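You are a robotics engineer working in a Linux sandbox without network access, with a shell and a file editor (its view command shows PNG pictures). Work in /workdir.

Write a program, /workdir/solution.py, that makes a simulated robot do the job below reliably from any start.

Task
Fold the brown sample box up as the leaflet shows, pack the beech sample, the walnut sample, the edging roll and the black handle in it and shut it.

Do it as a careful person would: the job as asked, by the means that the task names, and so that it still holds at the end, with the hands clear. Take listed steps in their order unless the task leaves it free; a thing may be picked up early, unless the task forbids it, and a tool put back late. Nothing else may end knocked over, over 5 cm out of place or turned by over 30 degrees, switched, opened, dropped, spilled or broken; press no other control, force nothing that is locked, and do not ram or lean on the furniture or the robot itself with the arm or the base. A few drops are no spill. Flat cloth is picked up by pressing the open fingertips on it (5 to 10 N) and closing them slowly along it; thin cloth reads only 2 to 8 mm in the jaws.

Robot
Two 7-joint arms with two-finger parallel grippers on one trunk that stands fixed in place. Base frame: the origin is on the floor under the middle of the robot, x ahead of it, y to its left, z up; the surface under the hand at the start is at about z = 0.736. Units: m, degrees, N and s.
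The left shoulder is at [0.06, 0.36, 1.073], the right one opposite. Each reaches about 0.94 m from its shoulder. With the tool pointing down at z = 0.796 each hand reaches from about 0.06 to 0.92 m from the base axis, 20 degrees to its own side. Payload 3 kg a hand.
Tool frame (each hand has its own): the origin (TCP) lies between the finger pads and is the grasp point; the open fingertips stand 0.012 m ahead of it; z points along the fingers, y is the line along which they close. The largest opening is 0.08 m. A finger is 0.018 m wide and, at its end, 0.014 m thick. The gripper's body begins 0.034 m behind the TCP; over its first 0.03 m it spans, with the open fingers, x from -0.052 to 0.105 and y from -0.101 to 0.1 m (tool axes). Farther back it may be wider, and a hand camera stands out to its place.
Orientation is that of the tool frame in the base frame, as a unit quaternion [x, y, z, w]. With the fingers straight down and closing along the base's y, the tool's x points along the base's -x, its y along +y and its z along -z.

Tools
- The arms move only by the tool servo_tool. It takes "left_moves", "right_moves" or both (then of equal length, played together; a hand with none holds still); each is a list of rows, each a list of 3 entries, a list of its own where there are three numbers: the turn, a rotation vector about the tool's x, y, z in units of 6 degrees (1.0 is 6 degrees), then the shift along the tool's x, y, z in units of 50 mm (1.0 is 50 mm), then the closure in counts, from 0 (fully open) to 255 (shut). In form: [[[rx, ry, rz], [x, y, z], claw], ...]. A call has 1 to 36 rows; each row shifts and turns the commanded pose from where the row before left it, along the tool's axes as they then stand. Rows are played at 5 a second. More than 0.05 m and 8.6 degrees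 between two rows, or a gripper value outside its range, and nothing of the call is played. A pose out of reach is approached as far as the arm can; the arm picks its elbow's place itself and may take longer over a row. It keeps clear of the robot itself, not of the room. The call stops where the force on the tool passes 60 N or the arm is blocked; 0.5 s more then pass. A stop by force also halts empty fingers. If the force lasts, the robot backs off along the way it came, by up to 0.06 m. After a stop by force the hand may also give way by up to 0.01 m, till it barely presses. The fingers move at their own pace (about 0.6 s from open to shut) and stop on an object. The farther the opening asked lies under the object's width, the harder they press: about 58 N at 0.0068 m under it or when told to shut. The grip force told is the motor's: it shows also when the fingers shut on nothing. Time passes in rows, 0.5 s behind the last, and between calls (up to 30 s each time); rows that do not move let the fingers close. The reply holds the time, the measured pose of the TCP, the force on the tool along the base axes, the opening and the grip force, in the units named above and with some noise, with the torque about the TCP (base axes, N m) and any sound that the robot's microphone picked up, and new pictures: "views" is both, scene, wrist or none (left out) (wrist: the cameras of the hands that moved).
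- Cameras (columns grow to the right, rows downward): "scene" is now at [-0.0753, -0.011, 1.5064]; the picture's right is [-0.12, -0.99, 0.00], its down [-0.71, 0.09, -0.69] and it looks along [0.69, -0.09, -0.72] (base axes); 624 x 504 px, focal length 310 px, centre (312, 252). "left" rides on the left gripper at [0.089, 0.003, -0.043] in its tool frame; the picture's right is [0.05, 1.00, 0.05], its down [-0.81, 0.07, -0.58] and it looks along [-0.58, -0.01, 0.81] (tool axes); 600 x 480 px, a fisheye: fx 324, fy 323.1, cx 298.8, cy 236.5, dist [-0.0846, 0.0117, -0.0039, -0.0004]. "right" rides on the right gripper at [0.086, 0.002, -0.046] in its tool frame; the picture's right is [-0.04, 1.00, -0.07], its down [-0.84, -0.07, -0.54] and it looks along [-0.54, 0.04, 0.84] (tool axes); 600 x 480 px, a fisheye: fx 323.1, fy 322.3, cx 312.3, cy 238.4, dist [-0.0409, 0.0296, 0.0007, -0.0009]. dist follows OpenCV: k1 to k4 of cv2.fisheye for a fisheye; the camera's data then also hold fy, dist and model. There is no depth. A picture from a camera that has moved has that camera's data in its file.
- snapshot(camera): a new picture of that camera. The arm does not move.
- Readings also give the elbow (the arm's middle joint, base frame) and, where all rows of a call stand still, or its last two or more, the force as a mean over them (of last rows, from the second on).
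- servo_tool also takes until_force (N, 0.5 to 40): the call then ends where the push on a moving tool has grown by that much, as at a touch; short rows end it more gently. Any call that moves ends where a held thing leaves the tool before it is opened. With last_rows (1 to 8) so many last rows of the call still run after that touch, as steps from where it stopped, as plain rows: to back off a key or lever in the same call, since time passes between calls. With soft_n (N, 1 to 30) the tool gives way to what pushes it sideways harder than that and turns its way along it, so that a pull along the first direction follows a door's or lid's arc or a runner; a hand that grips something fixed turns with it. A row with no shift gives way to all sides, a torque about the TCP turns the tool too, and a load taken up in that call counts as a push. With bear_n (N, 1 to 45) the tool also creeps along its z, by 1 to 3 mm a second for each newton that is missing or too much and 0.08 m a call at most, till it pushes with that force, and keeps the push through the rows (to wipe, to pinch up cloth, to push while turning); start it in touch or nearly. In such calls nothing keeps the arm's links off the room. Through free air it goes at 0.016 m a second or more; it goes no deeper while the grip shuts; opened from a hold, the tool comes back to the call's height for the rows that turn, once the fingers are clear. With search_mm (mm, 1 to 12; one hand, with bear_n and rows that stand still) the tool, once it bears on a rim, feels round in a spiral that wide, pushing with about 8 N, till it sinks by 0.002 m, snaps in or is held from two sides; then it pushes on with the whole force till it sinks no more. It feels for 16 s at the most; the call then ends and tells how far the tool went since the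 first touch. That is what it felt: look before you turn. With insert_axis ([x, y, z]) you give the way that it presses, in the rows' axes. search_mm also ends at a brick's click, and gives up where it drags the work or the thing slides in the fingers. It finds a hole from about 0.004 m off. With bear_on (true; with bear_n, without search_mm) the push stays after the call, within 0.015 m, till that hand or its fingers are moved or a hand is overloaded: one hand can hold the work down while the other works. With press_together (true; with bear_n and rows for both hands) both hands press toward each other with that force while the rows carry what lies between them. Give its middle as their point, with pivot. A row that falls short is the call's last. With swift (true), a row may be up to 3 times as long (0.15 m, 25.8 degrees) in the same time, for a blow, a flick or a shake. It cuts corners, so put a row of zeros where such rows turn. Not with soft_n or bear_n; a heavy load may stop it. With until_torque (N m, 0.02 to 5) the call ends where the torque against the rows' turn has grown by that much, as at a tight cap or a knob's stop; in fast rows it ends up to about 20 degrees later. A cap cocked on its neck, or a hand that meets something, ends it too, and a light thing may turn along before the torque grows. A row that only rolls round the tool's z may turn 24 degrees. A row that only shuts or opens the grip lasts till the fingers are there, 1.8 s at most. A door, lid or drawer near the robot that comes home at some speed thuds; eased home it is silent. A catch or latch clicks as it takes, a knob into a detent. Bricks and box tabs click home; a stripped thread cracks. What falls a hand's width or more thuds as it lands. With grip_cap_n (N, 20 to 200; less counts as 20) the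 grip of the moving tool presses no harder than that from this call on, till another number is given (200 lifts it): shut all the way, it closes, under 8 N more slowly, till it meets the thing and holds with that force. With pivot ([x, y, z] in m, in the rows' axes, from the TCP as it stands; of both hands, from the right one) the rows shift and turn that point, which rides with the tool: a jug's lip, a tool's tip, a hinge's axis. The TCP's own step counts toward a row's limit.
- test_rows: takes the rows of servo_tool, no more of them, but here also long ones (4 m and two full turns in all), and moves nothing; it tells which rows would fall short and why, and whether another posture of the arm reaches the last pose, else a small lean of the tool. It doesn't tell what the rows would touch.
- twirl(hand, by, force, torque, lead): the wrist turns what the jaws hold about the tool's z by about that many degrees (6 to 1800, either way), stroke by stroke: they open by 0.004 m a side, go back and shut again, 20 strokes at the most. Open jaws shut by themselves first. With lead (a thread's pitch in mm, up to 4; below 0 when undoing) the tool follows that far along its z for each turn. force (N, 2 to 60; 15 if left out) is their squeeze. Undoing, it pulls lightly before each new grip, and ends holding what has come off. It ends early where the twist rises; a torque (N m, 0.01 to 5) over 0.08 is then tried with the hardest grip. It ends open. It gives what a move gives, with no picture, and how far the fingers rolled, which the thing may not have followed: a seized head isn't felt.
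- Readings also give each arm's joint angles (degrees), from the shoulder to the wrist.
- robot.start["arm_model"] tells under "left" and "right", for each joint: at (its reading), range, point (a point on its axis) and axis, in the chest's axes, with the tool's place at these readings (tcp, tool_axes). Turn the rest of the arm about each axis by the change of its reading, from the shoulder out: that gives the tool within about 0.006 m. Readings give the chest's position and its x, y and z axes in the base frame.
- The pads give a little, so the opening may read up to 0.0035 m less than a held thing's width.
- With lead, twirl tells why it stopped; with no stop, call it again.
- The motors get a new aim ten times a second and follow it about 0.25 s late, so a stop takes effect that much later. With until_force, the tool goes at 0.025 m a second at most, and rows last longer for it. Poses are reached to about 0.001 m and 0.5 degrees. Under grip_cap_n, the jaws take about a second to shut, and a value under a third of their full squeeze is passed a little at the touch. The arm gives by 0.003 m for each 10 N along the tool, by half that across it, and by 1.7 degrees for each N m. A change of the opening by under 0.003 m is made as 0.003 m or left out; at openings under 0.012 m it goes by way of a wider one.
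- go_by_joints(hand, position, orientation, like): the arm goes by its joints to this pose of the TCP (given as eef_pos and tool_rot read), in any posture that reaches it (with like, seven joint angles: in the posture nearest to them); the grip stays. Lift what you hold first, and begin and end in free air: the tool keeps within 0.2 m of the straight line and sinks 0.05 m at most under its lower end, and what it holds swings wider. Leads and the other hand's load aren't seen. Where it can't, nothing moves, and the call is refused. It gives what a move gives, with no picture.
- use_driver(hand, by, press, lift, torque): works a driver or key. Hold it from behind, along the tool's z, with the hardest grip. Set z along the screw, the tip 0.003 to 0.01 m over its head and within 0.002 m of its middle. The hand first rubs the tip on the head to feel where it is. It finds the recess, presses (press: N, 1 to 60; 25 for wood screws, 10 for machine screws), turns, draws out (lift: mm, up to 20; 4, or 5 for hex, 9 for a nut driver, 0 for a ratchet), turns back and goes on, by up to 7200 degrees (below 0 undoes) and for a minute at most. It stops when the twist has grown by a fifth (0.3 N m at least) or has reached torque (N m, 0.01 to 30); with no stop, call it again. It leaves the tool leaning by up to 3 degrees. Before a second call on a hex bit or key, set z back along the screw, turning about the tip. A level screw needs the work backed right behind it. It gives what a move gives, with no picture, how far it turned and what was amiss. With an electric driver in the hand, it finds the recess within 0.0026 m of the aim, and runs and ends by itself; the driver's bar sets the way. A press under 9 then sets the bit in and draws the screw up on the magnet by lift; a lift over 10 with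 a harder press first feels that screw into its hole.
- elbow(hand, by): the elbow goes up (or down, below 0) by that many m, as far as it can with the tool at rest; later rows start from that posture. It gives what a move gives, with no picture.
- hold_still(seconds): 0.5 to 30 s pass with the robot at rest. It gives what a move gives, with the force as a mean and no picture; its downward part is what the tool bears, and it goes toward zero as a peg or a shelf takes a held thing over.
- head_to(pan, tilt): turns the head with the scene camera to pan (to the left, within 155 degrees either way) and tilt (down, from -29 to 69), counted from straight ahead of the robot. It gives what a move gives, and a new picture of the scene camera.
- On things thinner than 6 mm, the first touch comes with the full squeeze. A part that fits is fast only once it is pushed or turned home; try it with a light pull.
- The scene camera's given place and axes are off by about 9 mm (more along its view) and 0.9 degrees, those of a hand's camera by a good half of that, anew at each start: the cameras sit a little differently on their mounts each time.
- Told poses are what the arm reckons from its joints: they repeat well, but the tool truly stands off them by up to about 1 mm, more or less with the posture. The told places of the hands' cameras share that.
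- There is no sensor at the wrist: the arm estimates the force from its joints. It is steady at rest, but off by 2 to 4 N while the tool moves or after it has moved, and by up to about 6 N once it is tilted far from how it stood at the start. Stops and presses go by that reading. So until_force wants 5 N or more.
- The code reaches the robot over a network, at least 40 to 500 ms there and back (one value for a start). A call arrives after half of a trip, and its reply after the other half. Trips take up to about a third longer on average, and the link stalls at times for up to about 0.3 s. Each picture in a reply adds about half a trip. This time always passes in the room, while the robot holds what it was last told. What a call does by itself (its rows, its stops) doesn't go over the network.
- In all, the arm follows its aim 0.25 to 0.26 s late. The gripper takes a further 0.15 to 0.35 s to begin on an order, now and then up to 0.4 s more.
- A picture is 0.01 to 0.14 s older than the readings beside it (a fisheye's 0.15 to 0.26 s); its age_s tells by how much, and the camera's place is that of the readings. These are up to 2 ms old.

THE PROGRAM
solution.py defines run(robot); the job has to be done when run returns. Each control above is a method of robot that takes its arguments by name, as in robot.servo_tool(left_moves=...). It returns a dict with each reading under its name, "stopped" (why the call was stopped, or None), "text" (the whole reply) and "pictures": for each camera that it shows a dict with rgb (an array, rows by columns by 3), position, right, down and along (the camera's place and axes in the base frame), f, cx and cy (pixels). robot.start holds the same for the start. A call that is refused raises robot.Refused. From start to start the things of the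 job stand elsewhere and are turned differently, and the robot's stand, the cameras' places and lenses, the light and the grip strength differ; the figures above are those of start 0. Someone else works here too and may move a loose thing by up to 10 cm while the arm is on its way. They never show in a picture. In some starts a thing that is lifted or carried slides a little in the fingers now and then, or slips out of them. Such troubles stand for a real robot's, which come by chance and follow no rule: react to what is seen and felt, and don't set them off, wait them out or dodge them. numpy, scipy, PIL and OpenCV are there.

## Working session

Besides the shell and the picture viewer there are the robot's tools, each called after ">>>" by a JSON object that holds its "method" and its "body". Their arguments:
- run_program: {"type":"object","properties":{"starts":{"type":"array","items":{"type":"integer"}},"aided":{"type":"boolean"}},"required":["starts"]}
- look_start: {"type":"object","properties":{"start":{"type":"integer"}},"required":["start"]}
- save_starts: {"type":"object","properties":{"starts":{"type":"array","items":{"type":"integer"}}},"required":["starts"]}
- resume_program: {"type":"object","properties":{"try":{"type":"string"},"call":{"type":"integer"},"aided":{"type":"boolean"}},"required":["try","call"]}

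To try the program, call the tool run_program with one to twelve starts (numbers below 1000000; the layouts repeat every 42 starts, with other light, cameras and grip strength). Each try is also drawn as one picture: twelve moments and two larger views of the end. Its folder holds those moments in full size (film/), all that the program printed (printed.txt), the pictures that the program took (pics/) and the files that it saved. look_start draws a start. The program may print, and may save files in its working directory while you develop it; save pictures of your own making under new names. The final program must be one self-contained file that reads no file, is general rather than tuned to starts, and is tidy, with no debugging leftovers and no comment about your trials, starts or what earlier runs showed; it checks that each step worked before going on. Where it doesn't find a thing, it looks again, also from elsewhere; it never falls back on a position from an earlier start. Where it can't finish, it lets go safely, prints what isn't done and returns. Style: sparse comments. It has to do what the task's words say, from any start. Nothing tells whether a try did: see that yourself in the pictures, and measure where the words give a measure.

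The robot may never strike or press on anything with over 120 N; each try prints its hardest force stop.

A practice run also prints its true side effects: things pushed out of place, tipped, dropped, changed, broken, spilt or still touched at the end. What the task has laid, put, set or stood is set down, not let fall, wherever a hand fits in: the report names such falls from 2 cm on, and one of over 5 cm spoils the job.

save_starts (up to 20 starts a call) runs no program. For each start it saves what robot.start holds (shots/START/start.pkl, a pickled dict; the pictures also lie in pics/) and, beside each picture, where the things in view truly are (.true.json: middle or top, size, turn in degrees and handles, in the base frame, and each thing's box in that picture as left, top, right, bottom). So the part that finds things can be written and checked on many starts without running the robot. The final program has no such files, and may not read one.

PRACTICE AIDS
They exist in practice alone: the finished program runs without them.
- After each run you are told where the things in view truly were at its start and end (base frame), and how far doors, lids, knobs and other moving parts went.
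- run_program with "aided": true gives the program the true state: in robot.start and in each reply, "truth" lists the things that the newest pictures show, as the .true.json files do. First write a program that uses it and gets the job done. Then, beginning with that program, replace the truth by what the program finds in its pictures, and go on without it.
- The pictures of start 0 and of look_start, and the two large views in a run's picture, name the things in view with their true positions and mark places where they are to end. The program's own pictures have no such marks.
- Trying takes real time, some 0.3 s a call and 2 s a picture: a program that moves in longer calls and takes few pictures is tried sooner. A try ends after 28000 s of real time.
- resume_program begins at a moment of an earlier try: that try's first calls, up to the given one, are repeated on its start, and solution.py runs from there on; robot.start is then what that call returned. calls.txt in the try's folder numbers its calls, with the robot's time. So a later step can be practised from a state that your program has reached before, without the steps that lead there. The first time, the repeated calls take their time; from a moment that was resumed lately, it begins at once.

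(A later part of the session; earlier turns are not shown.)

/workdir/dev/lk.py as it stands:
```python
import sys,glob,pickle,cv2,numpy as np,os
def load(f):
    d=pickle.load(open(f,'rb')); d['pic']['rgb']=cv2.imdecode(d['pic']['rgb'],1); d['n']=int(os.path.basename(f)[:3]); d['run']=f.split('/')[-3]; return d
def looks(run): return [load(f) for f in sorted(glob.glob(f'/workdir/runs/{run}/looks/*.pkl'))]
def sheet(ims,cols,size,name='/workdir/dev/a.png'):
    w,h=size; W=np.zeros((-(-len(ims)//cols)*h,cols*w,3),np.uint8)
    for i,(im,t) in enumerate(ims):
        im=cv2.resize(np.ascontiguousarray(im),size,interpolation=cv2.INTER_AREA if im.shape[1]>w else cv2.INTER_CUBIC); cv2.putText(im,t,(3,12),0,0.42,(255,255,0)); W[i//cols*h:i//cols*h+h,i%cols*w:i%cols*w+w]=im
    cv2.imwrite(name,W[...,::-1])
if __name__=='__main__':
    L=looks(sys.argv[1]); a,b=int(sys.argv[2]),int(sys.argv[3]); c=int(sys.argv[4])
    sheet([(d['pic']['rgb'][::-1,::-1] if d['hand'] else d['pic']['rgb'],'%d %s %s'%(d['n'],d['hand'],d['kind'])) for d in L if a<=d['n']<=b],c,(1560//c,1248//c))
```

>>> {"method": "run_program", "body": {"starts": [91,95,96,97,100,103,104,106,111,112,113,114], "aided": true}}

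```text
start 91: the program ran to its end; ended at 1210 s after 555 calls; force stops 0; side effects: sb banding was dropped, not set down; edging roll was let fall 18 cm into its place; picture: runs/059_start91/film.png
truly, at the start (base frame, m): brown sample box middle [0.569, 0.203, 0.751], turned 99.0 degrees; beech sample middle [0.769, -0.117, 0.759], turned -88.0 degrees; brown sample box inside top [0.567, 0.203, 0.752], turned 99.0 degrees; walnut sample middle [0.618, -0.124, 0.759], turned -23.0 degrees; edging roll middle [0.514, -0.207, 0.759], turned 138.0 degrees; black handle middle [0.734, -0.243, 0.756], turned 36.0 degrees; brown sample box back wall middle [0.464, 0.186, 0.751], turned to -0.0 degrees (shut 90.0, open 0.0); brown sample box right back ear middle [0.446, 0.296, 0.751], turned to 0.0 degrees (shut 90.0, open 0.0); brown sample box right side middle [0.551, 0.313, 0.751], turned to 0.0 degrees (shut 90.0, open 0.0); brown sample box lid middle [0.364, 0.17, 0.751], turned to 0.0 degrees (shut 90.0, open 0.0); brown sample box right lid wing middle [0.345, 0.269, 0.751], turned to 0.0 degrees (shut 90.0, open 0.0); brown sample box left back ear middle [0.482, 0.077, 0.751], turned to 0.0 degrees (shut 90.0, open 0.0); brown sample box left side middle [0.587, 0.093, 0.751], turned to 0.0 degrees (shut 90.0, open 0.0); brown sample box front wall middle [0.674, 0.22, 0.751], turned to -0.0 degrees (shut 90.0, open 0.0); brown sample box right front ear middle [0.657, 0.33, 0.751], turned to -0.0 degrees (shut 90.0, open 0.0); brown sample box wall top middle [0.701, 0.225, 0.751], turned to -0.0 degrees (shut 90.0, open 0.0)
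truly, at the end (base frame, m): brown sample box middle [0.547, 0.069, 0.751], turned 10.0 degrees; edging roll middle [0.374, -0.196, 0.759], turned -161.0 degrees; black handle middle [0.494, 0.036, 0.759], turned 97.0 degrees; aerial coupler middle [0.444, -0.504, 0.768], turned -97.0 degrees; large grommet cover middle [0.512, -0.524, 0.767], turned -97.0 degrees; large grommet middle [0.596, -0.533, 0.764], turned -97.0 degrees
truly, parts that move: brown sample box back wall turns from 90 (shut) to 0 (open) degrees: -0 at the start, -2 to 90.6 on the way, 87.4 at the end; brown sample box right back ear turns from 90 (shut) to 0 (open) degrees: 0 at the start, -53.6 to 156.1 on the way, 89.4 at the end; brown sample box right side turns from 90 (shut) to 0 (open) degrees: 0 at the start, 0 to 153.2 on the way, 90.2 at the end; brown sample box lid turns from 90 (shut) to 0 (open) degrees: 0 at the start, -0.8 to 91.7 on the way, 91.7 at the end; brown sample box right lid wing turns from 90 (shut) to 0 (open) degrees: 0 at the start, 0 to 157.9 on the way, 93.5 at the end; brown sample box left back ear turns from 90 (shut) to 0 (open) degrees: 0 at the start, -60.1 to 156.6 on the way, 89.4 at the end; brown sample box left side turns from 90 (shut) to 0 (open) degrees: 0 at the start, 0 to 155.1 on the way, 89.7 at the end; brown sample box front wall turns from 90 (shut) to 0 (open) degrees: -0 at the start, -1.1 to 91.1 on the way, 89.4 at the end

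start 95: the program did not end by itself; ended at 72 s after 42 calls; force stops 0; side effects: none; picture: runs/059_start95/film.png
truly, at the start (base frame, m): brown sample box middle [0.554, 0.13, 0.743], turned 43.0 degrees; beech sample middle [0.719, -0.056, 0.751], turned 120.0 degrees; brown sample box inside top [0.553, 0.131, 0.745], turned 43.0 degrees; walnut sample middle [0.72, -0.28, 0.751], turned 1.0 degrees; edging roll middle [0.508, -0.219, 0.751], turned -124.0 degrees; black handle middle [0.536, -0.102, 0.748], turned 155.0 degrees; brown sample box back wall middle [0.482, 0.207, 0.743], turned to -0.0 degrees (shut 90.0, open 0.0); brown sample box right side middle [0.635, 0.205, 0.743], turned to 0.0 degrees (shut 90.0, open 0.0); brown sample box right back ear middle [0.563, 0.283, 0.743], turned to 0.0 degrees (shut 90.0, open 0.0); brown sample box left side middle [0.473, 0.054, 0.743], turned to 0.0 degrees (shut 90.0, open 0.0); brown sample box left back ear middle [0.401, 0.131, 0.743], turned to 0.0 degrees (shut 90.0, open 0.0); brown sample box front wall middle [0.627, 0.052, 0.743], turned to -0.0 degrees (shut 90.0, open 0.0); brown sample box lid middle [0.413, 0.281, 0.743], turned to 0.0 degrees (shut 90.0, open 0.0); brown sample box wall top middle [0.646, 0.031, 0.743], turned to -0.0 degrees (shut 90.0, open 0.0); brown sample box right front ear middle [0.709, 0.127, 0.743], turned to -0.0 degrees (shut 90.0, open 0.0); brown sample box right lid wing middle [0.484, 0.352, 0.743], turned to 0.0 degrees (shut 90.0, open 0.0)
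truly, at the end (base frame, m): brown sample box middle [0.554, 0.13, 0.744], turned 43.0 degrees; beech sample middle [0.719, -0.056, 0.751], turned 120.0 degrees; brown sample box inside top [0.553, 0.131, 0.745], turned 43.0 degrees; walnut sample middle [0.72, -0.28, 0.751], turned 1.0 degrees; edging roll middle [0.508, -0.219, 0.751], turned -124.0 degrees; black handle middle [0.536, -0.102, 0.748], turned 155.0 degrees; brown sample box left front ear middle [0.546, -0.025, 0.744], turned to 0.0 degrees (shut 90.0, open 0.0); brown sample box left side middle [0.473, 0.054, 0.744], turned to 0.0 degrees (shut 90.0, open 0.0); brown sample box wall top middle [0.646, 0.031, 0.744], turned to -0.0 degrees (shut 90.0, open 0.0); brown sample box front wall middle [0.627, 0.052, 0.744], turned to 0.0 degrees (shut 90.0, open 0.0); brown sample box inner wall middle [0.664, 0.011, 0.744], turned to -0.0 degrees (shut 90.0, open 0.0); brown sample box left back ear middle [0.401, 0.131, 0.744], turned to 0.0 degrees (shut 90.0, open 0.0); brown sample box right lid wing middle [0.484, 0.352, 0.744], turned to 0.0 degrees (shut 90.0, open 0.0); brown sample box lid flap middle [0.347, 0.352, 0.743], turned to 0.0 degrees (shut 90.0, open 0.0); brown sample box right front ear middle [0.709, 0.127, 0.744], turned to 0.0 degrees (shut 90.0, open 0.0); brown sample box back wall middle [0.482, 0.207, 0.744], turned to -0.0 degrees (shut 90.0, open 0.0)
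truly, parts that move: brown sample box back wall turns from 90 (shut) to 0 (open) degrees: -0 at the start, -0 to -0 on the way, -0 at the end; brown sample box right side turns from 90 (shut) to 0 (open) degrees: 0 at the start, 0 to 0 on the way, 0 at the end; brown sample box right back ear turns from 90 (shut) to 0 (open) degrees: 0 at the start, 0 to 0 on the way, 0 at the end; brown sample box left side turns from 90 (shut) to 0 (open) degrees: 0 at the start, 0 to 0 on the way, 0 at the end; brown sample box left back ear turns from 90 (shut) to 0 (open) degrees: 0 at the start, 0 to 0 on the way, 0 at the end; brown sample box front wall turns from 90 (shut) to 0 (open) degrees: -0 at the start, -0 to -0 on the way, 0 at the end; brown sample box lid turns from 90 (shut) to 0 (open) degrees: 0 at the start, 0 to 0 on the way, 0 at the end; brown sample box wall top turns from 90 (shut) to 0 (open) degrees: -0 at the start, -0 to -0 on the way, -0 at the end

start 96: the program ran to its end; ended at 1054 s after 555 calls; force stops 0; side effects: none; picture: runs/059_start96/film.png
truly, at the start (base frame, m): brown sample box middle [0.607, 0.144, 0.739], turned 42.0 degrees; beech sample middle [0.77, -0.007, 0.747], turned 13.0 degrees; brown sample box inside top [0.606, 0.146, 0.74], turned 42.0 degrees; walnut sample middle [0.608, -0.181, 0.747], turned -31.0 degrees; edging roll middle [0.564, -0.061, 0.747], turned 0.0 degrees; black handle middle [0.77, -0.16, 0.743], turned -38.0 degrees; brown sample box right back ear middle [0.617, 0.297, 0.739], turned to 0.0 degrees (shut 90.0, open 0.0); brown sample box right lid wing middle [0.539, 0.368, 0.739], turned to 0.0 degrees (shut 90.0, open 0.0); brown sample box right side middle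 [0.689, 0.219, 0.739], turned to 0.0 degrees (shut 90.0, open 0.0); brown sample box back wall middle [0.535, 0.223, 0.739], turned to -0.0 degrees (shut 90.0, open 0.0); brown sample box lid middle [0.467, 0.297, 0.739], turned to 0.0 degrees (shut 90.0, open 0.0); brown sample box right front ear middle [0.761, 0.14, 0.739], turned to -0.0 degrees (shut 90.0, open 0.0); brown sample box left back ear middle [0.454, 0.147, 0.739], turned to 0.0 degrees (shut 90.0, open 0.0); brown sample box lid flap middle [0.402, 0.368, 0.739], turned to 0.0 degrees (shut 90.0, open 0.0); brown sample box left lid wing middle [0.39, 0.231, 0.739], turned to 0.0 degrees (shut 90.0, open 0.0); brown sample box front wall middle [0.679, 0.066, 0.739], turned to -0.0 degrees (shut 90.0, open 0.0)
truly, at the end (base frame, m): brown sample box middle [0.546, 0.066, 0.739], turned 9.0 degrees; brown sample box inside top [0.546, 0.067, 0.74], turned 9.0 degrees; aerial coupler middle [0.55, -0.493, 0.756], turned -91.0 degrees; large grommet cover middle [0.62, -0.506, 0.755], turned -91.0 degrees; large grommet middle [0.705, -0.508, 0.752], turned -91.0 degrees
truly, parts that move: brown sample box right back ear turns from 90 (shut) to 0 (open) degrees: 0 at the start, -53.4 to 155.9 on the way, 89.4 at the end; brown sample box right lid wing turns from 90 (shut) to 0 (open) degrees: 0 at the start, 0 to 157.2 on the way, 93 at the end; brown sample box right side turns from 90 (shut) to 0 (open) degrees: 0 at the start, 0 to 153.1 on the way, 90.2 at the end; brown sample box back wall turns from 90 (shut) to 0 (open) degrees: -0 at the start, -1.9 to 90.6 on the way, 87.3 at the end; brown sample box lid turns from 90 (shut) to 0 (open) degrees: 0 at the start, -0.8 to 91.6 on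 the way, 91.6 at the end; brown sample box right front ear turns from 90 (shut) to 0 (open) degrees: -0 at the start, -53.4 to 149.6 on the way, 89.6 at the end; brown sample box left back ear turns from 90 (shut) to 0 (open) degrees: 0 at the start, -56.2 to 156.1 on the way, 89.4 at the end; brown sample box lid flap turns from 90 (shut) to 0 (open) degrees: 0 at the start, 0 to 104 on the way, 87.9 at the end

start 97: the program ran to its end; ended at 1152 s after 557 calls; force stops 0; side effects: none; picture: runs/059_start97/film.png
truly, at the start (base frame, m): brown sample box middle [0.668, 0.215, 0.741], turned 109.0 degrees; beech sample middle [0.732, -0.202, 0.748], turned 134.0 degrees; brown sample box inside top [0.666, 0.215, 0.742], turned 109.0 degrees; walnut sample middle [0.73, -0.027, 0.748], turned -4.0 degrees; edging roll middle [0.586, -0.207, 0.748], turned 83.0 degrees; black handle middle [0.559, -0.042, 0.745], turned 88.0 degrees; brown sample box right lid wing middle [0.436, 0.244, 0.741], turned to 0.0 degrees (shut 90.0, open 0.0); brown sample box lid middle [0.472, 0.149, 0.741], turned to 0.0 degrees (shut 90.0, open 0.0); brown sample box right back ear middle [0.532, 0.287, 0.741], turned to 0.0 degrees (shut 90.0, open 0.0); brown sample box back wall middle [0.567, 0.181, 0.741], turned to -0.0 degrees (shut 90.0, open 0.0); brown sample box lid flap middle [0.38, 0.118, 0.741], turned to 0.0 degrees (shut 90.0, open 0.0); brown sample box left lid wing middle [0.501, 0.052, 0.741], turned to 0.0 degrees (shut 90.0, open 0.0); brown sample box right side middle [0.633, 0.321, 0.741], turned to 0.0 degrees (shut 90.0, open 0.0); brown sample box left back ear middle [0.603, 0.076, 0.741], turned to 0.0 degrees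 (shut 90.0, open 0.0); brown sample box left side middle [0.703, 0.11, 0.741], turned to 0.0 degrees (shut 90.0, open 0.0); brown sample box right front ear middle [0.734, 0.355, 0.741], turned to -0.0 degrees (shut 90.0, open 0.0)
truly, at the end (base frame, m): brown sample box middle [0.544, 0.065, 0.741], turned 10.0 degrees; brown sample box inside top [0.544, 0.066, 0.742], turned 10.0 degrees; aerial coupler middle [0.57, -0.454, 0.758], turned -88.0 degrees; large grommet cover middle [0.641, -0.464, 0.757], turned -88.0 degrees; large grommet middle [0.725, -0.461, 0.754], turned -88.0 degrees
truly, parts that move: brown sample box right lid wing turns from 90 (shut) to 0 (open) degrees: 0 at the start, 0 to 155.3 on the way, 92.1 at the end; brown sample box lid turns from 90 (shut) to 0 (open) degrees: 0 at the start, -0.8 to 92.1 on the way, 92.1 at the end; brown sample box right back ear turns from 90 (shut) to 0 (open) degrees: 0 at the start, -46.5 to 152.8 on the way, 89.4 at the end; brown sample box back wall turns from 90 (shut) to 0 (open) degrees: -0 at the start, -1.9 to 90.5 on the way, 87.4 at the end; brown sample box lid flap turns from 90 (shut) to 0 (open) degrees: 0 at the start, 0 to 107.3 on the way, 87.4 at the end; brown sample box left lid wing turns from 90 (shut) to 0 (open) degrees: 0 at the start, 0 to 155.1 on the way, 91.9 at the end; brown sample box right side turns from 90 (shut) to 0 (open) degrees: 0 at the start, 0 to 151.2 on the way, 89.9 at the end; brown sample box left back ear turns from 90 (shut) to 0 (open) degrees: 0 at the start, -43.1 to 153.9 on the way, 89.4 at the end

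start 100: the program ran to its end; ended at 1198 s after 585 calls; force stops 0; side effects: sb banding was dropped, not set down; edging roll was let fall 8 cm into its place; picture: runs/059_start100/film.png
truly, at the start (base frame, m): brown sample box middle [0.492, 0.124, 0.749], turned 27.0 degrees; beech sample middle [0.697, 0.025, 0.756], turned 32.0 degrees; brown sample box inside top [0.491, 0.125, 0.75], turned 27.0 degrees; walnut sample middle [0.664, -0.277, 0.756], turned -54.0 degrees; edging roll middle [0.606, -0.137, 0.757], turned -47.0 degrees; black handle middle [0.756, -0.198, 0.753], turned 3.0 degrees; aerial coupler middle [0.573, -0.556, 0.766], turned -84.0 degrees; brown sample box right side middle [0.591, 0.174, 0.749], turned to 0.0 degrees (shut 90.0, open 0.0); large grommet cover middle [0.644, -0.56, 0.765], turned -84.0 degrees; brown sample box right back ear middle [0.542, 0.268, 0.749], turned to 0.0 degrees (shut 90.0, open 0.0); leaflet middle [0.873, 0.24, 0.88], turned -78.0 degrees; brown sample box right front ear middle [0.64, 0.079, 0.749], turned to -0.0 degrees (shut 90.0, open 0.0); large grommet middle [0.728, -0.551, 0.762], turned -84.0 degrees; brown sample box back wall middle [0.443, 0.218, 0.749], turned to -0.0 degrees (shut 90.0, open 0.0); brown sample box right lid wing middle [0.485, 0.357, 0.749], turned to 0.0 degrees (shut 90.0, open 0.0); brown sample box front wall middle [0.54, 0.029, 0.749], turned to -0.0 degrees (shut 90.0, open 0.0)
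truly, at the end (base frame, m): brown sample box middle [0.549, 0.067, 0.749], turned 9.0 degrees; walnut sample middle [0.563, 0.042, 0.759], turned 23.0 degrees; edging roll middle [0.602, 0.081, 0.76], turned -59.0 degrees; black handle middle [0.493, 0.038, 0.756], turned 92.0 degrees; aerial coupler middle [0.573, -0.556, 0.766], turned -84.0 degrees; large grommet cover middle [0.644, -0.56, 0.765], turned -84.0 degrees; large grommet middle [0.728, -0.551, 0.762], turned -84.0 degrees
truly, parts that move: brown sample box right side turns from 90 (shut) to 0 (open) degrees: 0 at the start, 0 to 154 on the way, 90 at the end; brown sample box right back ear turns from 90 (shut) to 0 (open) degrees: 0 at the start, -56.5 to 155.8 on the way, 89.4 at the end; brown sample box right front ear turns from 90 (shut) to 0 (open) degrees: -0 at the start, -56.5 to 150.2 on the way, 89.6 at the end; brown sample box back wall turns from 90 (shut) to 0 (open) degrees: -0 at the start, -2 to 90.5 on the way, 87.3 at the end; brown sample box right lid wing turns from 90 (shut) to 0 (open) degrees: 0 at the start, 0 to 157.5 on the way, 90.6 at the end; brown sample box front wall turns from 90 (shut) to 0 (open) degrees: -0 at the start, -1 to 90.8 on the way, 89.4 at the end; brown sample box lid flap turns from 90 (shut) to 0 (open) degrees: 0 at the start, 0 to 103.6 on the way, 87.8 at the end; brown sample box lid turns from 90 (shut) to 0 (open) degrees: 0 at the start, -0.8 to 91.7 on the way, 91.7 at the end

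start 103: the program did not end by itself; ended at 82 s after 42 calls; force stops 0; side effects: none; picture: runs/059_start103/film.png
truly, at the start (base frame, m): brown sample box middle [0.599, 0.091, 0.749], turned 109.0 degrees; beech sample middle [0.752, -0.269, 0.757], turned 11.0 degrees; brown sample box inside top [0.597, 0.091, 0.75], turned 109.0 degrees; walnut sample middle [0.795, -0.032, 0.757], turned 20.0 degrees; edging roll middle [0.572, -0.17, 0.756], turned -101.0 degrees; black handle middle [0.736, -0.164, 0.753], turned 45.0 degrees; brown sample box right side middle [0.563, 0.197, 0.749], turned to 0.0 degrees (shut 90.0, open 0.0); brown sample box right front ear middle [0.665, 0.231, 0.749], turned to -0.0 degrees (shut 90.0, open 0.0); brown sample box front wall middle [0.699, 0.125, 0.749], turned to -0.0 degrees (shut 90.0, open 0.0); brown sample box wall top middle [0.726, 0.134, 0.749], turned to -0.0 degrees (shut 90.0, open 0.0); brown sample box inner wall middle [0.752, 0.143, 0.749], turned to 0.0 degrees (shut 90.0, open 0.0); brown sample box right back ear middle [0.463, 0.163, 0.749], turned to 0.0 degrees (shut 90.0, open 0.0); brown sample box back wall middle [0.498, 0.057, 0.749], turned to -0.0 degrees (shut 90.0, open 0.0); brown sample box left side middle [0.634, -0.014, 0.749], turned to 0.0 degrees (shut 90.0, open 0.0); brown sample box left front ear middle [0.736, 0.02, 0.749], turned to -0.0 degrees (shut 90.0, open 0.0); brown sample box right lid wing middle [0.367, 0.12, 0.749], turned to 0.0 degrees (shut 90.0, open 0.0)
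truly, at the end (base frame, m): brown sample box middle [0.599, 0.091, 0.749], turned 109.0 degrees; beech sample middle [0.752, -0.269, 0.757], turned 11.0 degrees; brown sample box inside top [0.597, 0.091, 0.75], turned 109.0 degrees; walnut sample middle [0.795, -0.032, 0.757], turned 20.0 degrees; edging roll middle [0.572, -0.17, 0.756], turned -101.0 degrees; black handle middle [0.736, -0.164, 0.753], turned 45.0 degrees; brown sample box left back ear middle [0.534, -0.048, 0.749], turned to 0.0 degrees (shut 90.0, open 0.0); brown sample box left lid wing middle [0.431, -0.072, 0.749], turned to 0.0 degrees (shut 90.0, open 0.0); brown sample box left side middle [0.634, -0.014, 0.749], turned to 0.0 degrees (shut 90.0, open 0.0); brown sample box back wall middle [0.498, 0.057, 0.749], turned to -0.0 degrees (shut 90.0, open 0.0); brown sample box lid middle [0.402, 0.025, 0.749], turned to 0.0 degrees (shut 90.0, open 0.0); brown sample box lid flap middle [0.311, -0.006, 0.749], turned to 0.0 degrees (shut 90.0, open 0.0); brown sample box left front ear middle [0.736, 0.02, 0.749], turned to 0.0 degrees (shut 90.0, open 0.0); brown sample box right back ear middle [0.463, 0.163, 0.749], turned to 0.0 degrees (shut 90.0, open 0.0); brown sample box right lid wing middle [0.367, 0.12, 0.749], turned to 0.0 degrees (shut 90.0, open 0.0); brown sample box front wall middle [0.699, 0.125, 0.749], turned to 0.0 degrees (shut 90.0, open 0.0)
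truly, parts that move: brown sample box right side turns from 90 (shut) to 0 (open) degrees: 0 at the start, 0 to 0 on the way, 0 at the end; brown sample box right front ear turns from 90 (shut) to 0 (open) degrees: -0 at the start, -0 to -0 on the way, 0 at the end; brown sample box front wall turns from 90 (shut) to 0 (open) degrees: -0 at the start, -0 to -0 on the way, 0 at the end; brown sample box wall top turns from 90 (shut) to 0 (open) degrees: -0 at the start, -0 to -0 on the way, -0 at the end; brown sample box inner wall turns from 90 (shut) to 0 (open) degrees: 0 at the start, 0 to 0 on the way, -0 at the end; brown sample box right back ear turns from 90 (shut) to 0 (open) degrees: 0 at the start, 0 to 0 on the way, 0 at the end; brown sample box back wall turns from 90 (shut) to 0 (open) degrees: -0 at the start, -0 to -0 on the way, -0 at the end; brown sample box left side turns from 90 (shut) to 0 (open) degrees: 0 at the start, 0 to 0 on the way, 0 at the end

start 104: the program ran to its end; ended at 1120 s after 582 calls; force stops 0; side effects: none; picture: runs/059_start104/film.png
truly, at the start (base frame, m): brown sample box middle [0.655, 0.138, 0.745], turned 34.0 degrees; beech sample middle [0.715, -0.136, 0.753], turned -19.0 degrees; brown sample box inside top [0.654, 0.14, 0.746], turned 34.0 degrees; walnut sample middle [0.609, -0.125, 0.753], turned -4.0 degrees; edging roll middle [0.875, -0.163, 0.753], turned -17.0 degrees; black handle middle [0.505, -0.01, 0.75], turned 9.0 degrees; brown sample box back wall middle [0.596, 0.227, 0.745], turned to -0.0 degrees (shut 90.0, open 0.0); brown sample box left back ear middle [0.504, 0.164, 0.745], turned to 0.0 degrees (shut 90.0, open 0.0); brown sample box left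 side middle [0.562, 0.076, 0.745], turned to 0.0 degrees (shut 90.0, open 0.0); brown sample box left front ear middle [0.622, -0.013, 0.745], turned to -0.0 degrees (shut 90.0, open 0.0); brown sample box lid middle [0.539, 0.31, 0.745], turned to 0.0 degrees (shut 90.0, open 0.0); aerial coupler middle [0.481, -0.445, 0.762], turned -97.0 degrees; brown sample box right back ear middle [0.688, 0.288, 0.745], turned to 0.0 degrees (shut 90.0, open 0.0); brown sample box left lid wing middle [0.454, 0.257, 0.745], turned to 0.0 degrees (shut 90.0, open 0.0); brown sample box right side middle [0.747, 0.2, 0.745], turned to 0.0 degrees (shut 90.0, open 0.0); large grommet cover middle [0.549, -0.466, 0.761], turned -97.0 degrees
truly, at the end (base frame, m): brown sample box middle [0.549, 0.066, 0.745], turned 10.0 degrees; brown sample box inside top [0.549, 0.067, 0.746], turned 10.0 degrees; edging roll middle [0.596, 0.096, 0.756], turned -85.0 degrees; black handle middle [0.494, 0.036, 0.753], turned 93.0 degrees; aerial coupler middle [0.481, -0.445, 0.762], turned -97.0 degrees; large grommet cover middle [0.549, -0.466, 0.761], turned -97.0 degrees; large grommet middle [0.634, -0.476, 0.758], turned -97.0 degrees; leaflet middle [0.758, -0.817, 0.876], turned -86.0 degrees
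truly, parts that move: brown sample box back wall turns from 90 (shut) to 0 (open) degrees: -0 at the start, -2 to 90.6 on the way, 87.2 at the end; brown sample box left back ear turns from 90 (shut) to 0 (open) degrees: 0 at the start, -60 to 157.4 on the way, 89.4 at the end; brown sample box left side turns from 90 (shut) to 0 (open) degrees: 0 at the start, 0 to 155.1 on the way, 89.2 at the end; brown sample box left front ear turns from 90 (shut) to 0 (open) degrees: -0 at the start, -60.1 to 150.2 on the way, 89.6 at the end; brown sample box lid turns from 90 (shut) to 0 (open) degrees: 0 at the start, -0.8 to 90.4 on the way, 90.4 at the end; brown sample box right back ear turns from 90 (shut) to 0 (open) degrees: 0 at the start, -53.3 to 156.9 on the way, 89.4 at the end; brown sample box left lid wing turns from 90 (shut) to 0 (open) degrees: 0 at the start, 0 to 154.7 on the way, 91.2 at the end; brown sample box right side turns from 90 (shut) to 0 (open) degrees: 0 at the start, 0 to 153.1 on the way, 90.2 at the end

start 106: the program ran to its end; ended at 1273 s after 627 calls; force stops 0; side effects: sb beech was dropped, not set down; beech sample was let fall 18 cm into its place; picture: runs/059_start106/film.png
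truly, at the start (base frame, m): brown sample box middle [0.682, 0.057, 0.75], turned 9.0 degrees; beech sample middle [0.715, -0.166, 0.758], turned -117.0 degrees; brown sample box inside top [0.682, 0.059, 0.752], turned 9.0 degrees; walnut sample middle [0.63, -0.242, 0.758], turned -172.0 degrees; edging roll middle [0.784, -0.365, 0.758], turned 155.0 degrees; black handle middle [0.822, -0.254, 0.755], turned 66.0 degrees; brown sample box left side middle [0.572, 0.04, 0.75], turned to 0.0 degrees (shut 90.0, open 0.0); brown sample box left back ear middle [0.556, 0.144, 0.75], turned to 0.0 degrees (shut 90.0, open 0.0); brown sample box left front ear middle [0.589, -0.067, 0.75], turned to -0.0 degrees (shut 90.0, open 0.0); aerial coupler middle [0.516, -0.613, 0.767], turned -92.0 degrees; brown sample box left lid wing middle [0.549, 0.249, 0.75], turned to 0.0 degrees (shut 90.0, open 0.0); large grommet cover middle [0.586, -0.627, 0.766], turned -92.0 degrees; brown sample box back wall middle [0.665, 0.162, 0.75], turned to -0.0 degrees (shut 90.0, open 0.0); brown sample box front wall middle [0.699, -0.048, 0.75], turned to -0.0 degrees (shut 90.0, open 0.0); large grommet middle [0.671, -0.631, 0.763], turned -92.0 degrees; brown sample box lid middle [0.649, 0.262, 0.75], turned to 0.0 degrees (shut 90.0, open 0.0)
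truly, at the end (base frame, m): brown sample box middle [0.548, 0.071, 0.75], turned 10.0 degrees; beech sample middle [0.55, -0.141, 0.77], turned -130.0 degrees; brown sample box inside top [0.548, 0.073, 0.752], turned 10.0 degrees; walnut sample middle [0.63, -0.242, 0.758], turned -172.0 degrees; edging roll middle [0.784, -0.365, 0.758], turned 155.0 degrees; black handle middle [0.822, -0.254, 0.755], turned 66.0 degrees; aerial coupler middle [0.516, -0.613, 0.767], turned -92.0 degrees; large grommet cover middle [0.586, -0.627, 0.766], turned -92.0 degrees; brown sample box lid flap middle [0.51, 0.295, 0.905], turned to 59.9 degrees (shut 90.0, open 0.0); large grommet middle [0.671, -0.631, 0.763], turned -92.0 degrees; brown sample box lid middle [0.519, 0.243, 0.834], turned to 0.2 degrees (shut 90.0, open 0.0); brown sample box left lid wing middle [0.441, 0.22, 0.851], turned to 92.3 degrees (shut 90.0, open 0.0); brown sample box right lid wing middle [0.6, 0.247, 0.851], turned to 93.4 degrees (shut 90.0, open 0.0)
truly, parts that move: brown sample box left side turns from 90 (shut) to 0 (open) degrees: 0 at the start, 0 to 153.1 on the way, 90.1 at the end; brown sample box left back ear turns from 90 (shut) to 0 (open) degrees: 0 at the start, -53.2 to 153.6 on the way, 89.7 at the end; brown sample box left front ear turns from 90 (shut) to 0 (open) degrees: -0 at the start, -53.3 to 149.7 on the way, 89.6 at the end; brown sample box left lid wing turns from 90 (shut) to 0 (open) degrees: 0 at the start, 0 to 155.6 on the way, 92.3 at the end; brown sample box back wall turns from 90 (shut) to 0 (open) degrees: -0 at the start, -2 to 90.4 on the way, 42 at the end; brown sample box front wall turns from 90 (shut) to 0 (open) degrees: -0 at the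 start, -5.4 to 91 on the way, 89.4 at the end; brown sample box lid turns from 90 (shut) to 0 (open) degrees: 0 at the start, -0.8 to 13.3 on the way, 0.2 at the end; brown sample box lid flap turns from 90 (shut) to 0 (open) degrees: 0 at the start, 0 to 103.3 on the way, 59.9 at the end

start 111: the program ran to its end; ended at 1113 s after 530 calls; force stops 0; side effects: none; picture: runs/059_start111/film.png
truly, at the start (base frame, m): brown sample box middle [0.626, -0.001, 0.734], turned 108.0 degrees; beech sample middle [0.608, -0.248, 0.742], turned -6.0 degrees; brown sample box inside top [0.625, -0.001, 0.736], turned 108.0 degrees; walnut sample middle [0.695, -0.217, 0.742], turned -144.0 degrees; edging roll middle [0.931, -0.292, 0.742], turned -111.0 degrees; black handle middle [0.781, -0.301, 0.739], turned 50.0 degrees; brown sample box right side middle [0.592, 0.105, 0.734], turned to 0.0 degrees (shut 90.0, open 0.0); brown sample box right back ear middle [0.491, 0.073, 0.734], turned to 0.0 degrees (shut 90.0, open 0.0); brown sample box right front ear middle [0.694, 0.138, 0.734], turned to -0.0 degrees (shut 90.0, open 0.0); brown sample box back wall middle [0.525, -0.033, 0.734], turned to -0.0 degrees (shut 90.0, open 0.0); brown sample box front wall middle [0.727, 0.032, 0.734], turned to -0.0 degrees (shut 90.0, open 0.0); brown sample box left lid wing middle [0.457, -0.161, 0.734], turned to 0.0 degrees (shut 90.0, open 0.0); brown sample box right lid wing middle [0.395, 0.031, 0.734], turned to 0.0 degrees (shut 90.0, open 0.0); brown sample box wall top middle [0.754, 0.041, 0.734], turned to -0.0 degrees (shut 90.0, open 0.0); brown sample box left back ear middle [0.56, -0.139, 0.734], turned to 0.0 degrees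 (shut 90.0, open 0.0); brown sample box inner wall middle [0.78, 0.049, 0.734], turned to 0.0 degrees (shut 90.0, open 0.0)
truly, at the end (base frame, m): brown sample box inside top [0.543, 0.067, 0.736], turned 10.0 degrees; aerial coupler middle [0.574, -0.62, 0.751], turned -92.0 degrees; large grommet cover middle [0.643, -0.635, 0.75], turned -92.0 degrees; large grommet middle [0.728, -0.638, 0.747], turned -92.0 degrees
truly, parts that move: brown sample box right side turns from 90 (shut) to 0 (open) degrees: 0 at the start, 0 to 150.8 on the way, 90.2 at the end; brown sample box right back ear turns from 90 (shut) to 0 (open) degrees: 0 at the start, -44.9 to 151.9 on the way, 89.4 at the end; brown sample box right front ear turns from 90 (shut) to 0 (open) degrees: -0 at the start, -44.9 to 145.1 on the way, 89.6 at the end; brown sample box back wall turns from 90 (shut) to 0 (open) degrees: -0 at the start, -1.9 to 90.5 on the way, 87.4 at the end; brown sample box front wall turns from 90 (shut) to 0 (open) degrees: -0 at the start, -0 to 91 on the way, 89.4 at the end; brown sample box left lid wing turns from 90 (shut) to 0 (open) degrees: 0 at the start, 0 to 156.6 on the way, 92.7 at the end; brown sample box right lid wing turns from 90 (shut) to 0 (open) degrees: 0 at the start, 0 to 154.9 on the way, 91.7 at the end; brown sample box wall top turns from 90 (shut) to 0 (open) degrees: -0 at the start, -0 to 97.9 on the way, 90.4 at the end

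start 112: the program ran to its end; ended at 1133 s after 587 calls; force stops 1, the hardest at 60 N; side effects: none; picture: runs/059_start112/film.png
truly, at the start (base frame, m): brown sample box middle [0.597, 0.133, 0.732], turned 136.0 degrees; beech sample middle [0.838, -0.144, 0.74], turned -122.0 degrees; brown sample box inside top [0.596, 0.132, 0.733], turned 136.0 degrees; walnut sample middle [0.715, -0.109, 0.74], turned 87.0 degrees; edging roll middle [0.673, -0.18, 0.74], turned -9.0 degrees; black handle middle [0.846, -0.243, 0.737], turned -112.0 degrees; brown sample box front wall middle [0.671, 0.21, 0.732], turned to -0.0 degrees (shut 90.0, open 0.0); brown sample box wall top middle [0.69, 0.23, 0.732], turned to -0.0 degrees (shut 90.0, open 0.0); brown sample box inner wall middle [0.709, 0.25, 0.732], turned to 0.0 degrees (shut 90.0, open 0.0); brown sample box right front ear middle [0.592, 0.288, 0.732], turned to -0.0 degrees (shut 90.0, open 0.0); brown sample box right side middle [0.517, 0.211, 0.732], turned to 0.0 degrees (shut 90.0, open 0.0); brown sample box left front ear middle [0.752, 0.134, 0.732], turned to -0.0 degrees (shut 90.0, open 0.0); brown sample box left side middle [0.677, 0.056, 0.732], turned to 0.0 degrees (shut 90.0, open 0.0); brown sample box back wall middle [0.523, 0.057, 0.732], turned to -0.0 degrees (shut 90.0, open 0.0); brown sample box right back ear middle [0.444, 0.134, 0.732], turned to 0.0 degrees (shut 90.0, open 0.0); aerial coupler middle [0.559, -0.527, 0.749], turned -92.0 degrees
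truly, at the end (base frame, m): brown sample box middle [0.546, 0.064, 0.732], turned 9.0 degrees; brown sample box inside top [0.546, 0.065, 0.733], turned 9.0 degrees; aerial coupler middle [0.559, -0.527, 0.749], turned -92.0 degrees; large grommet cover middle [0.628, -0.542, 0.748], turned -92.0 degrees; large grommet middle [0.713, -0.545, 0.745], turned -92.0 degrees
truly, parts that move: brown sample box front wall turns from 90 (shut) to 0 (open) degrees: -0 at the start, -0 to 90.9 on the way, 89.4 at the end; brown sample box wall top turns from 90 (shut) to 0 (open) degrees: -0 at the start, -0 to 98.3 on the way, 90.5 at the end; brown sample box inner wall turns from 90 (shut) to 0 (open) degrees: 0 at the start, 0 to 110.5 on the way, 88.7 at the end; brown sample box right front ear turns from 90 (shut) to 0 (open) degrees: -0 at the start, -57.2 to 146.7 on the way, 89.6 at the end; brown sample box right side turns from 90 (shut) to 0 (open) degrees: 0 at the start, 0 to 154.2 on the way, 90.4 at the end; brown sample box left front ear turns from 90 (shut) to 0 (open) degrees: -0 at the start, -54.2 to 145.4 on the way, 89.6 at the end; brown sample box left side turns from 90 (shut) to 0 (open) degrees: 0 at the start, 0 to 153.4 on the way, 90 at the end; brown sample box back wall turns from 90 (shut) to 0 (open) degrees: -0 at the start, -2 to 90.5 on the way, 87.4 at the end

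start 113: the program ran to its end; ended at 1296 s after 556 calls; force stops 0; side effects: none; picture: runs/059_start113/film.png
truly, at the start (base frame, m): brown sample box middle [0.629, 0.287, 0.75], turned 37.0 degrees; beech sample middle [0.748, -0.072, 0.757], turned 94.0 degrees; brown sample box inside top [0.628, 0.288, 0.751], turned 37.0 degrees; walnut sample middle [0.62, -0.081, 0.757], turned 103.0 degrees; edging roll middle [0.802, -0.145, 0.757], turned 158.0 degrees; black handle middle [0.653, -0.195, 0.755], turned -63.0 degrees; large grommet cover middle [0.572, -0.444, 0.766], turned -92.0 degrees; large grommet middle [0.657, -0.446, 0.763], turned -92.0 degrees; aerial coupler middle [0.502, -0.43, 0.767], turned -92.0 degrees; brown sample box left side middle [0.54, 0.22, 0.75], turned to 0.0 degrees (shut 90.0, open 0.0); brown sample box left back ear middle [0.477, 0.305, 0.75], turned to 0.0 degrees (shut 90.0, open 0.0); brown sample box left front ear middle [0.604, 0.134, 0.75], turned to -0.0 degrees (shut 90.0, open 0.0); brown sample box back wall middle [0.566, 0.372, 0.75], turned to -0.0 degrees (shut 90.0, open 0.0); brown sample box left lid wing middle [0.423, 0.396, 0.75], turned to 0.0 degrees (shut 90.0, open 0.0); brown sample box front wall middle [0.693, 0.201, 0.75], turned to -0.0 degrees (shut 90.0, open 0.0); brown sample box wall top middle [0.709, 0.179, 0.75], turned to -0.0 degrees (shut 90.0, open 0.0)
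truly, at the end (base frame, m): brown sample box middle [0.546, 0.066, 0.75], turned 10.0 degrees; aerial coupler middle [0.502, -0.43, 0.767], turned -92.0 degrees; large grommet cover middle [0.572, -0.444, 0.766], turned -92.0 degrees; large grommet middle [0.657, -0.446, 0.763], turned -92.0 degrees
truly, parts that move: brown sample box left side turns from 90 (shut) to 0 (open) degrees: 0 at the start, 0 to 152.1 on the way, 89.9 at the end; brown sample box left back ear turns from 90 (shut) to 0 (open) degrees: 0 at the start, -49.8 to 154.2 on the way, 89.4 at the end; brown sample box left front ear turns from 90 (shut) to 0 (open) degrees: -0 at the start, -49.9 to 147.7 on the way, 89.6 at the end; brown sample box back wall turns from 90 (shut) to 0 (open) degrees: -0 at the start, -2 to 90.6 on the way, 87.4 at the end; brown sample box left lid wing turns from 90 (shut) to 0 (open) degrees: 0 at the start, 0 to 155 on the way, 91.9 at the end; brown sample box front wall turns from 90 (shut) to 0 (open) degrees: -0 at the start, -0 to 91 on the way, 89.4 at the end; brown sample box wall top turns from 90 (shut) to 0 (open) degrees: -0 at the start, -0 to 97.9 on the way, 89.8 at the end; brown sample box lid flap turns from 90 (shut) to 0 (open) degrees: 0 at the start, 0 to 106.5 on the way, 87.5 at the end

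start 114: the program ran to its end; ended at 1105 s after 515 calls; force stops 0; side effects: none; picture: runs/059_start114/film.png
truly, at the start (base frame, m): brown sample box middle [0.654, 0.046, 0.737], turned 2.0 degrees; beech sample middle [0.742, -0.326, 0.744], turned 57.0 degrees; brown sample box inside top [0.654, 0.048, 0.738], turned 2.0 degrees; walnut sample middle [0.636, -0.358, 0.744], turned 70.0 degrees; edging roll middle [0.817, -0.153, 0.745], turned -55.0 degrees; black handle middle [0.74, -0.254, 0.741], turned 79.0 degrees; brown sample box left back ear middle [0.539, 0.147, 0.737], turned to 0.0 degrees (shut 90.0, open 0.0); brown sample box left side middle [0.543, 0.042, 0.737], turned to 0.0 degrees (shut 90.0, open 0.0); brown sample box left lid wing middle [0.545, 0.252, 0.737], turned to 0.0 degrees (shut 90.0, open 0.0); brown sample box back wall middle [0.65, 0.152, 0.737], turned to -0.0 degrees (shut 90.0, open 0.0); aerial coupler middle [0.567, -0.58, 0.754], turned -91.0 degrees; brown sample box lid middle [0.645, 0.253, 0.737], turned to 0.0 degrees (shut 90.0, open 0.0); large grommet cover middle [0.636, -0.594, 0.753], turned -91.0 degrees; brown sample box left front ear middle [0.548, -0.066, 0.737], turned to -0.0 degrees (shut 90.0, open 0.0); brown sample box right back ear middle [0.761, 0.157, 0.737], turned to 0.0 degrees (shut 90.0, open 0.0); brown sample box lid flap middle [0.641, 0.35, 0.737], turned to 0.0 degrees (shut 90.0, open 0.0)
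truly, at the end (base frame, m): brown sample box middle [0.544, 0.066, 0.737], turned 10.0 degrees; aerial coupler middle [0.567, -0.58, 0.754], turned -91.0 degrees; large grommet cover middle [0.636, -0.594, 0.753], turned -91.0 degrees; large grommet middle [0.721, -0.596, 0.75], turned -91.0 degrees
truly, parts that move: brown sample box left back ear turns from 90 (shut) to 0 (open) degrees: 0 at the start, -53.9 to 154.8 on the way, 89.4 at the end; brown sample box left side turns from 90 (shut) to 0 (open) degrees: 0 at the start, 0 to 153.3 on the way, 89.8 at the end; brown sample box left lid wing turns from 90 (shut) to 0 (open) degrees: 0 at the start, 0 to 156 on the way, 92.2 at the end; brown sample box back wall turns from 90 (shut) to 0 (open) degrees: -0 at the start, -1.9 to 90.5 on the way, 87.5 at the end; brown sample box lid turns from 90 (shut) to 0 (open) degrees: 0 at the start, -0.8 to 93 on the way, 93 at the end; brown sample box left front ear turns from 90 (shut) to 0 (open) degrees: -0 at the start, -53.9 to 148.5 on the way, 89.6 at the end; brown sample box right back ear turns from 90 (shut) to 0 (open) degrees: 0 at the start, -50.8 to 153.3 on the way, 89.4 at the end; brown sample box lid flap turns from 90 (shut) to 0 (open) degrees: 0 at the start, 0 to 105.1 on the way, 86.6 at the end
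```

```bash
cd /workdir; dev/p 12 | sed -E 's/\[[0-9]+ c[0-9]+\] //g' | cut -c1-260; ls runs/059_start95; tail -3 runs/059_start95/printed.txt runs/059_start95/calls.txt
```

```text
== 059_start91: [0 c41 z 0.7 [-0.4 -1.3  0. ]] 
  ! 246 heard: click, click [8 c256 grips(7, 241)] [11 c366 flap=54/59] 
  ! 454 edging roll not seen 
  ! 454 see edging roll err [-24.8  63.6] 0 
  ! 468 missing ['edging roll'] 
  ! 478 missing ['edging roll'] 
  ! 486 heard: thud 
  ! 487 missing ['edging roll'] 
  FAILED 487 the edging roll was not found [17 c555 lid=89/92] 
real 1705 
== 059_start95: 
== 059_start96: [0 c43 z 1.2 [ 0.2 -1.5 -0.1]] 
  ! 290 heard: click, click [10 c370 wing+=88/93] [17 c555 lid=89/92] 
real 1614 
== 059_start97: [0 c44 z 0.5 [ 0.3 -1.3  0. ]] 
  ! 167 look err [-0.2 -3.6  0. ] 
  ! 291 heard: click, click 
  ! 450 STOP stopped in row 6 (right hand): the force on the tool changed by as muc 
  ! 555 look err [-0.3  4.3  0.3] [17 c557 lid=90/92] 
real 1727 
== 059_start100: [0 c40 z 0.7 [ 0.1 -0.9 -0.1]] 
  ! 267 heard: click, click [8 c277 stand(-4, 250)] [9 c319 wing-=88/93] [10 c347 wing+=88/94] 
   352 box moved [8.6 0. ] 0.9 [11 c389 flap=54/60] 
  ! 425 STOP stopped in row 6 (right hand): the force on the tool changed by as muc 
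  ! 446 STOP stopped in row 3 (right hand): the held thing left the tool; the comma 
  FAILED 446 a move was stopped: stopped in row 3 (right hand): the held thing left the tool; the commanded pose is now the measured one 
  ! 489 edging roll not seen 
  ! 489 see edging roll err [60.6  8.5] 0 
  ! 495 edging roll not seen 
  ! 495 see edging roll err [60.6  8.5] 0 
  ! 523 STOP stopped in row 6 (right hand): the force on the tool changed by as muc 
  ! 526 heard: thud 
  ! 545 STOP stopped in row 6 (right hand): the force on the tool changed by as muc 
  ! 583 look err [ 1.4  5.8 -0.1] [17 c585 lid=90/92] 
real 1727 
== 059_start103: 
== 059_start104: [0 c44 z 0.6 [-0.2 -0.3 -0.1]] 
  ! 292 heard: click, click [11 c415 flap=54/60] 
  ! 492 STOP stopped in row 5 (right hand): the held thing left the tool; the comma 
  FAILED 492 a move was stopped: stopped in row 5 (right hand): the held thing left the tool; the commanded pose is now the measured one 
  ! 542 STOP stopped in row 6 (right hand): the force on the tool changed by as muc [17 c582 lid=88/90] 
real 1663 
== 059_start106: [0 c43 z 0.1 [-1.6  0.1  0.3]] 
  ! 270 heard: click, click 
  ! 434 beech sample not seen 
  ! 434 see beech sample err [29.6 -3.3] 4 
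  ! 448 missing ['beech sample'] 
  ! 458 missing ['beech sample'] 
  ! 459 heard: thud 
  ! 467 missing ['beech sample'] 
  FAILED 467 the beech sample was not found 
  ! 484 beech sample not seen 
  ! 484 see beech sample err [-178.4  172.3] -36 
  ! 498 missing ['beech sample'] 
  ! 508 missing ['beech sample'] 
  ! 517 missing ['beech sample'] 
  FAILED 517 the beech sample was not found 
  ! 534 beech sample not seen 
  ! 534 see beech sample err [-178.4  172.3] -36 
  ! 548 missing ['beech sample'] 
  ! 558 missing ['beech sample'] 
  ! 567 missing ['beech sample'] 
  FAILED 567 the beech sample was not found 
  ! 584 beech sample not seen 
  ! 584 see beech sample err [-178.4  172.3] -36 
  ! 598 missing ['beech sample'] 
  ! 608 missing ['beech sample'] 
  ! 617 missing ['beech sample'] 
  FAILED 617 the beech sample was not found 
FAILED the beech sample was not found 
real 1744 
== 059_start111: [0 c43 z -0.4 [ 0.9 -0.9  0.1]] 
  ! 57 STOP stopped in row 6 (right hand): the force on the tool changed by as muc 
  ! 267 heard: click, click [17 c530 lid=90/92] 
real 1683 
== 059_start112: [0 c41 z 1.1 [-0.2 -0.9 -0.1]] 
  ! 202 look err [-0.2 -3.8 -0. ] 
  ! 247 look err [ 0.  -3.5  0.1] 
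  ! 287 heard: click, click 
  ! 353 STOP stopped in row 4 (left hand): the force on the tool passed its limit a 
  FAILED 353 a move was stopped: stopped in row 4 (left hand): the force on the tool passed its limit at 60 N (the readings are from after the stop); the commanded pose is now the measured one 
  ! 546 STOP stopped in row 6 (right hand): the force on the tool changed by as muc [17 c587 lid=89/92] 
real 1658 
== 059_start113: [0 c44 z 0.6 [-0.3  0.1 -0.1]] 
  ! 290 heard: click, click [11 c410 flap=54/60] [17 c556 lid=90/92] 
real 1776 
== 059_start114: [0 c43 z 0.5 [ 0.2 -1.2 -0. ]] 
  ! 251 heard: click, click 
  ! 430 STOP stopped in row 6 (right hand): the force on the tool changed by as muc [17 c515 lid=91/93] 
real 1617 
calls.txt
film
film.png
looks
pics
printed.txt
solution.py
trace.txttail: option used in invalid context -- 3
```

```bash
cd /workdir; tail -n 5 runs/059_start95/printed.txt | cut -c1-400; tail -n 3 runs/059_start95/calls.txt| cut -c1-200; tail -n 5 runs/059_start103/printed.txt| cut -c1-400; free -m; dev/t 59_91 440 458; echo; dev/t 59_106 420 436; echo; dev/t 59_100 516 528
```

```text
40 68.4 s hold_still
41 68.7 s snapshot
42 71.5 s servo_tool
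               total        used        free      shared  buff/cache   available
Mem:            3984         362        3227          13         626        3622
Swap:              0           0           0
441 pick
442 lower
443 pick r:g48.3
444 put
445 put
446 put
447 lower
448 put
449 rise
450 travel
455 rest
456 travel

420 pick
421 lower
422 pick r:g42.5
423 put
424 put
425 put
426 lower r:F -3 -1 5
427 put
428 rise r:F -0 -1 1
429 travel
430 settle go_by t919
435 rest
436 travel

517 pick
518 lower
519 pick r:g48.0
520 put
521 put r:g47.5
522 put
523 lower r:e 0.1 -0.3 6.5
524 put r:e -1.3 0.4 0.1
525 rise
526 travel r:e 0.1 0.5 0.3
```

```bash
cd /workdir; dmesg 2>/dev/null | tail -n 5 | cut -c1-200; cat > dev/s.py <<'E'
import sys; sys.path.insert(0,'/workdir/dev')
from lk import *
ims=[]
for a in sys.argv[1:]:
    r,k=a.split(':'); r='0'+r.replace('_','_start'); fs=sorted(glob.glob(f'/workdir/runs/{r}/looks/*.pkl')); f=min(fs,key=lambda f:abs(int(f[-7:-4])-int(k))); d=load(f)
    ims.append((d['pic']['rgb'][::-1,::-1] if d['hand'] else d['pic']['rgb'],'%s %d %s'%(r,d['n'],d['kind'])))
    print(r,d['n'],[(t['name'][:4],np.round(1000*np.array(t['centre'])).tolist(),t.get('tilt')) for t in d['truth'] or [] if t['name'] in('beech sample','walnut sample','edging roll','black handle')],d['hand'] and (d['poses'][d['hand']][0][:3,3].round(),round(d['poses'][d['hand']][1])))
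sheet(ims,min(3,len(ims)),(520,416))
E
python3 dev/s.py 59_91:452 59_91:461 59_91:477 59_106:432 59_106:441 59_100:528
```

```text
059_start91 452 [('beec', [526.0, 108.0, 762.0], 0), ('waln', [566.0, 46.0, 762.0], 0), ('edgi', [532.0, 81.0, 882.0], 3), ('blac', [734.0, -243.0, 756.0], 90)] (array([548.,  84., 891.]), 80)
059_start91 462 [('beec', [526.0, 108.0, 762.0], 0), ('waln', [566.0, 46.0, 762.0], 0), ('edgi', [699.0, -234.0, 953.0], 2), ('blac', [734.0, -243.0, 756.0], 90)] (array([ 700., -250.,  962.]), 80)
059_start91 478 [('beec', [526.0, 108.0, 762.0], 0), ('waln', [566.0, 46.0, 762.0], 0), ('edgi', [553.0, 1.0, 952.0], 1), ('blac', [734.0, -243.0, 756.0], 90)] (array([561.,  14., 962.]), 80)
059_start106 432 [('beec', [526.0, 76.0, 882.0], 2), ('waln', [630.0, -242.0, 758.0], 0), ('edgi', [784.0, -365.0, 758.0], 0), ('blac', [822.0, -254.0, 755.0], 90)] (array([545.,  79., 891.]), 80)
059_start106 442 [('beec', [700.0, -231.0, 953.0], 1), ('waln', [630.0, -242.0, 758.0], 0), ('edgi', [784.0, -365.0, 758.0], 0), ('blac', [822.0, -254.0, 755.0], 90)] (array([ 700., -250.,  962.]), 80)
059_start100 528 [('beec', [530.0, 107.0, 759.0], 0), ('waln', [566.0, 45.0, 759.0], 0), ('edgi', [605.0, 86.0, 760.0], 0), ('blac', [756.0, -198.0, 753.0], 90)] (array([551.,  82., 889.]), 80)
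```

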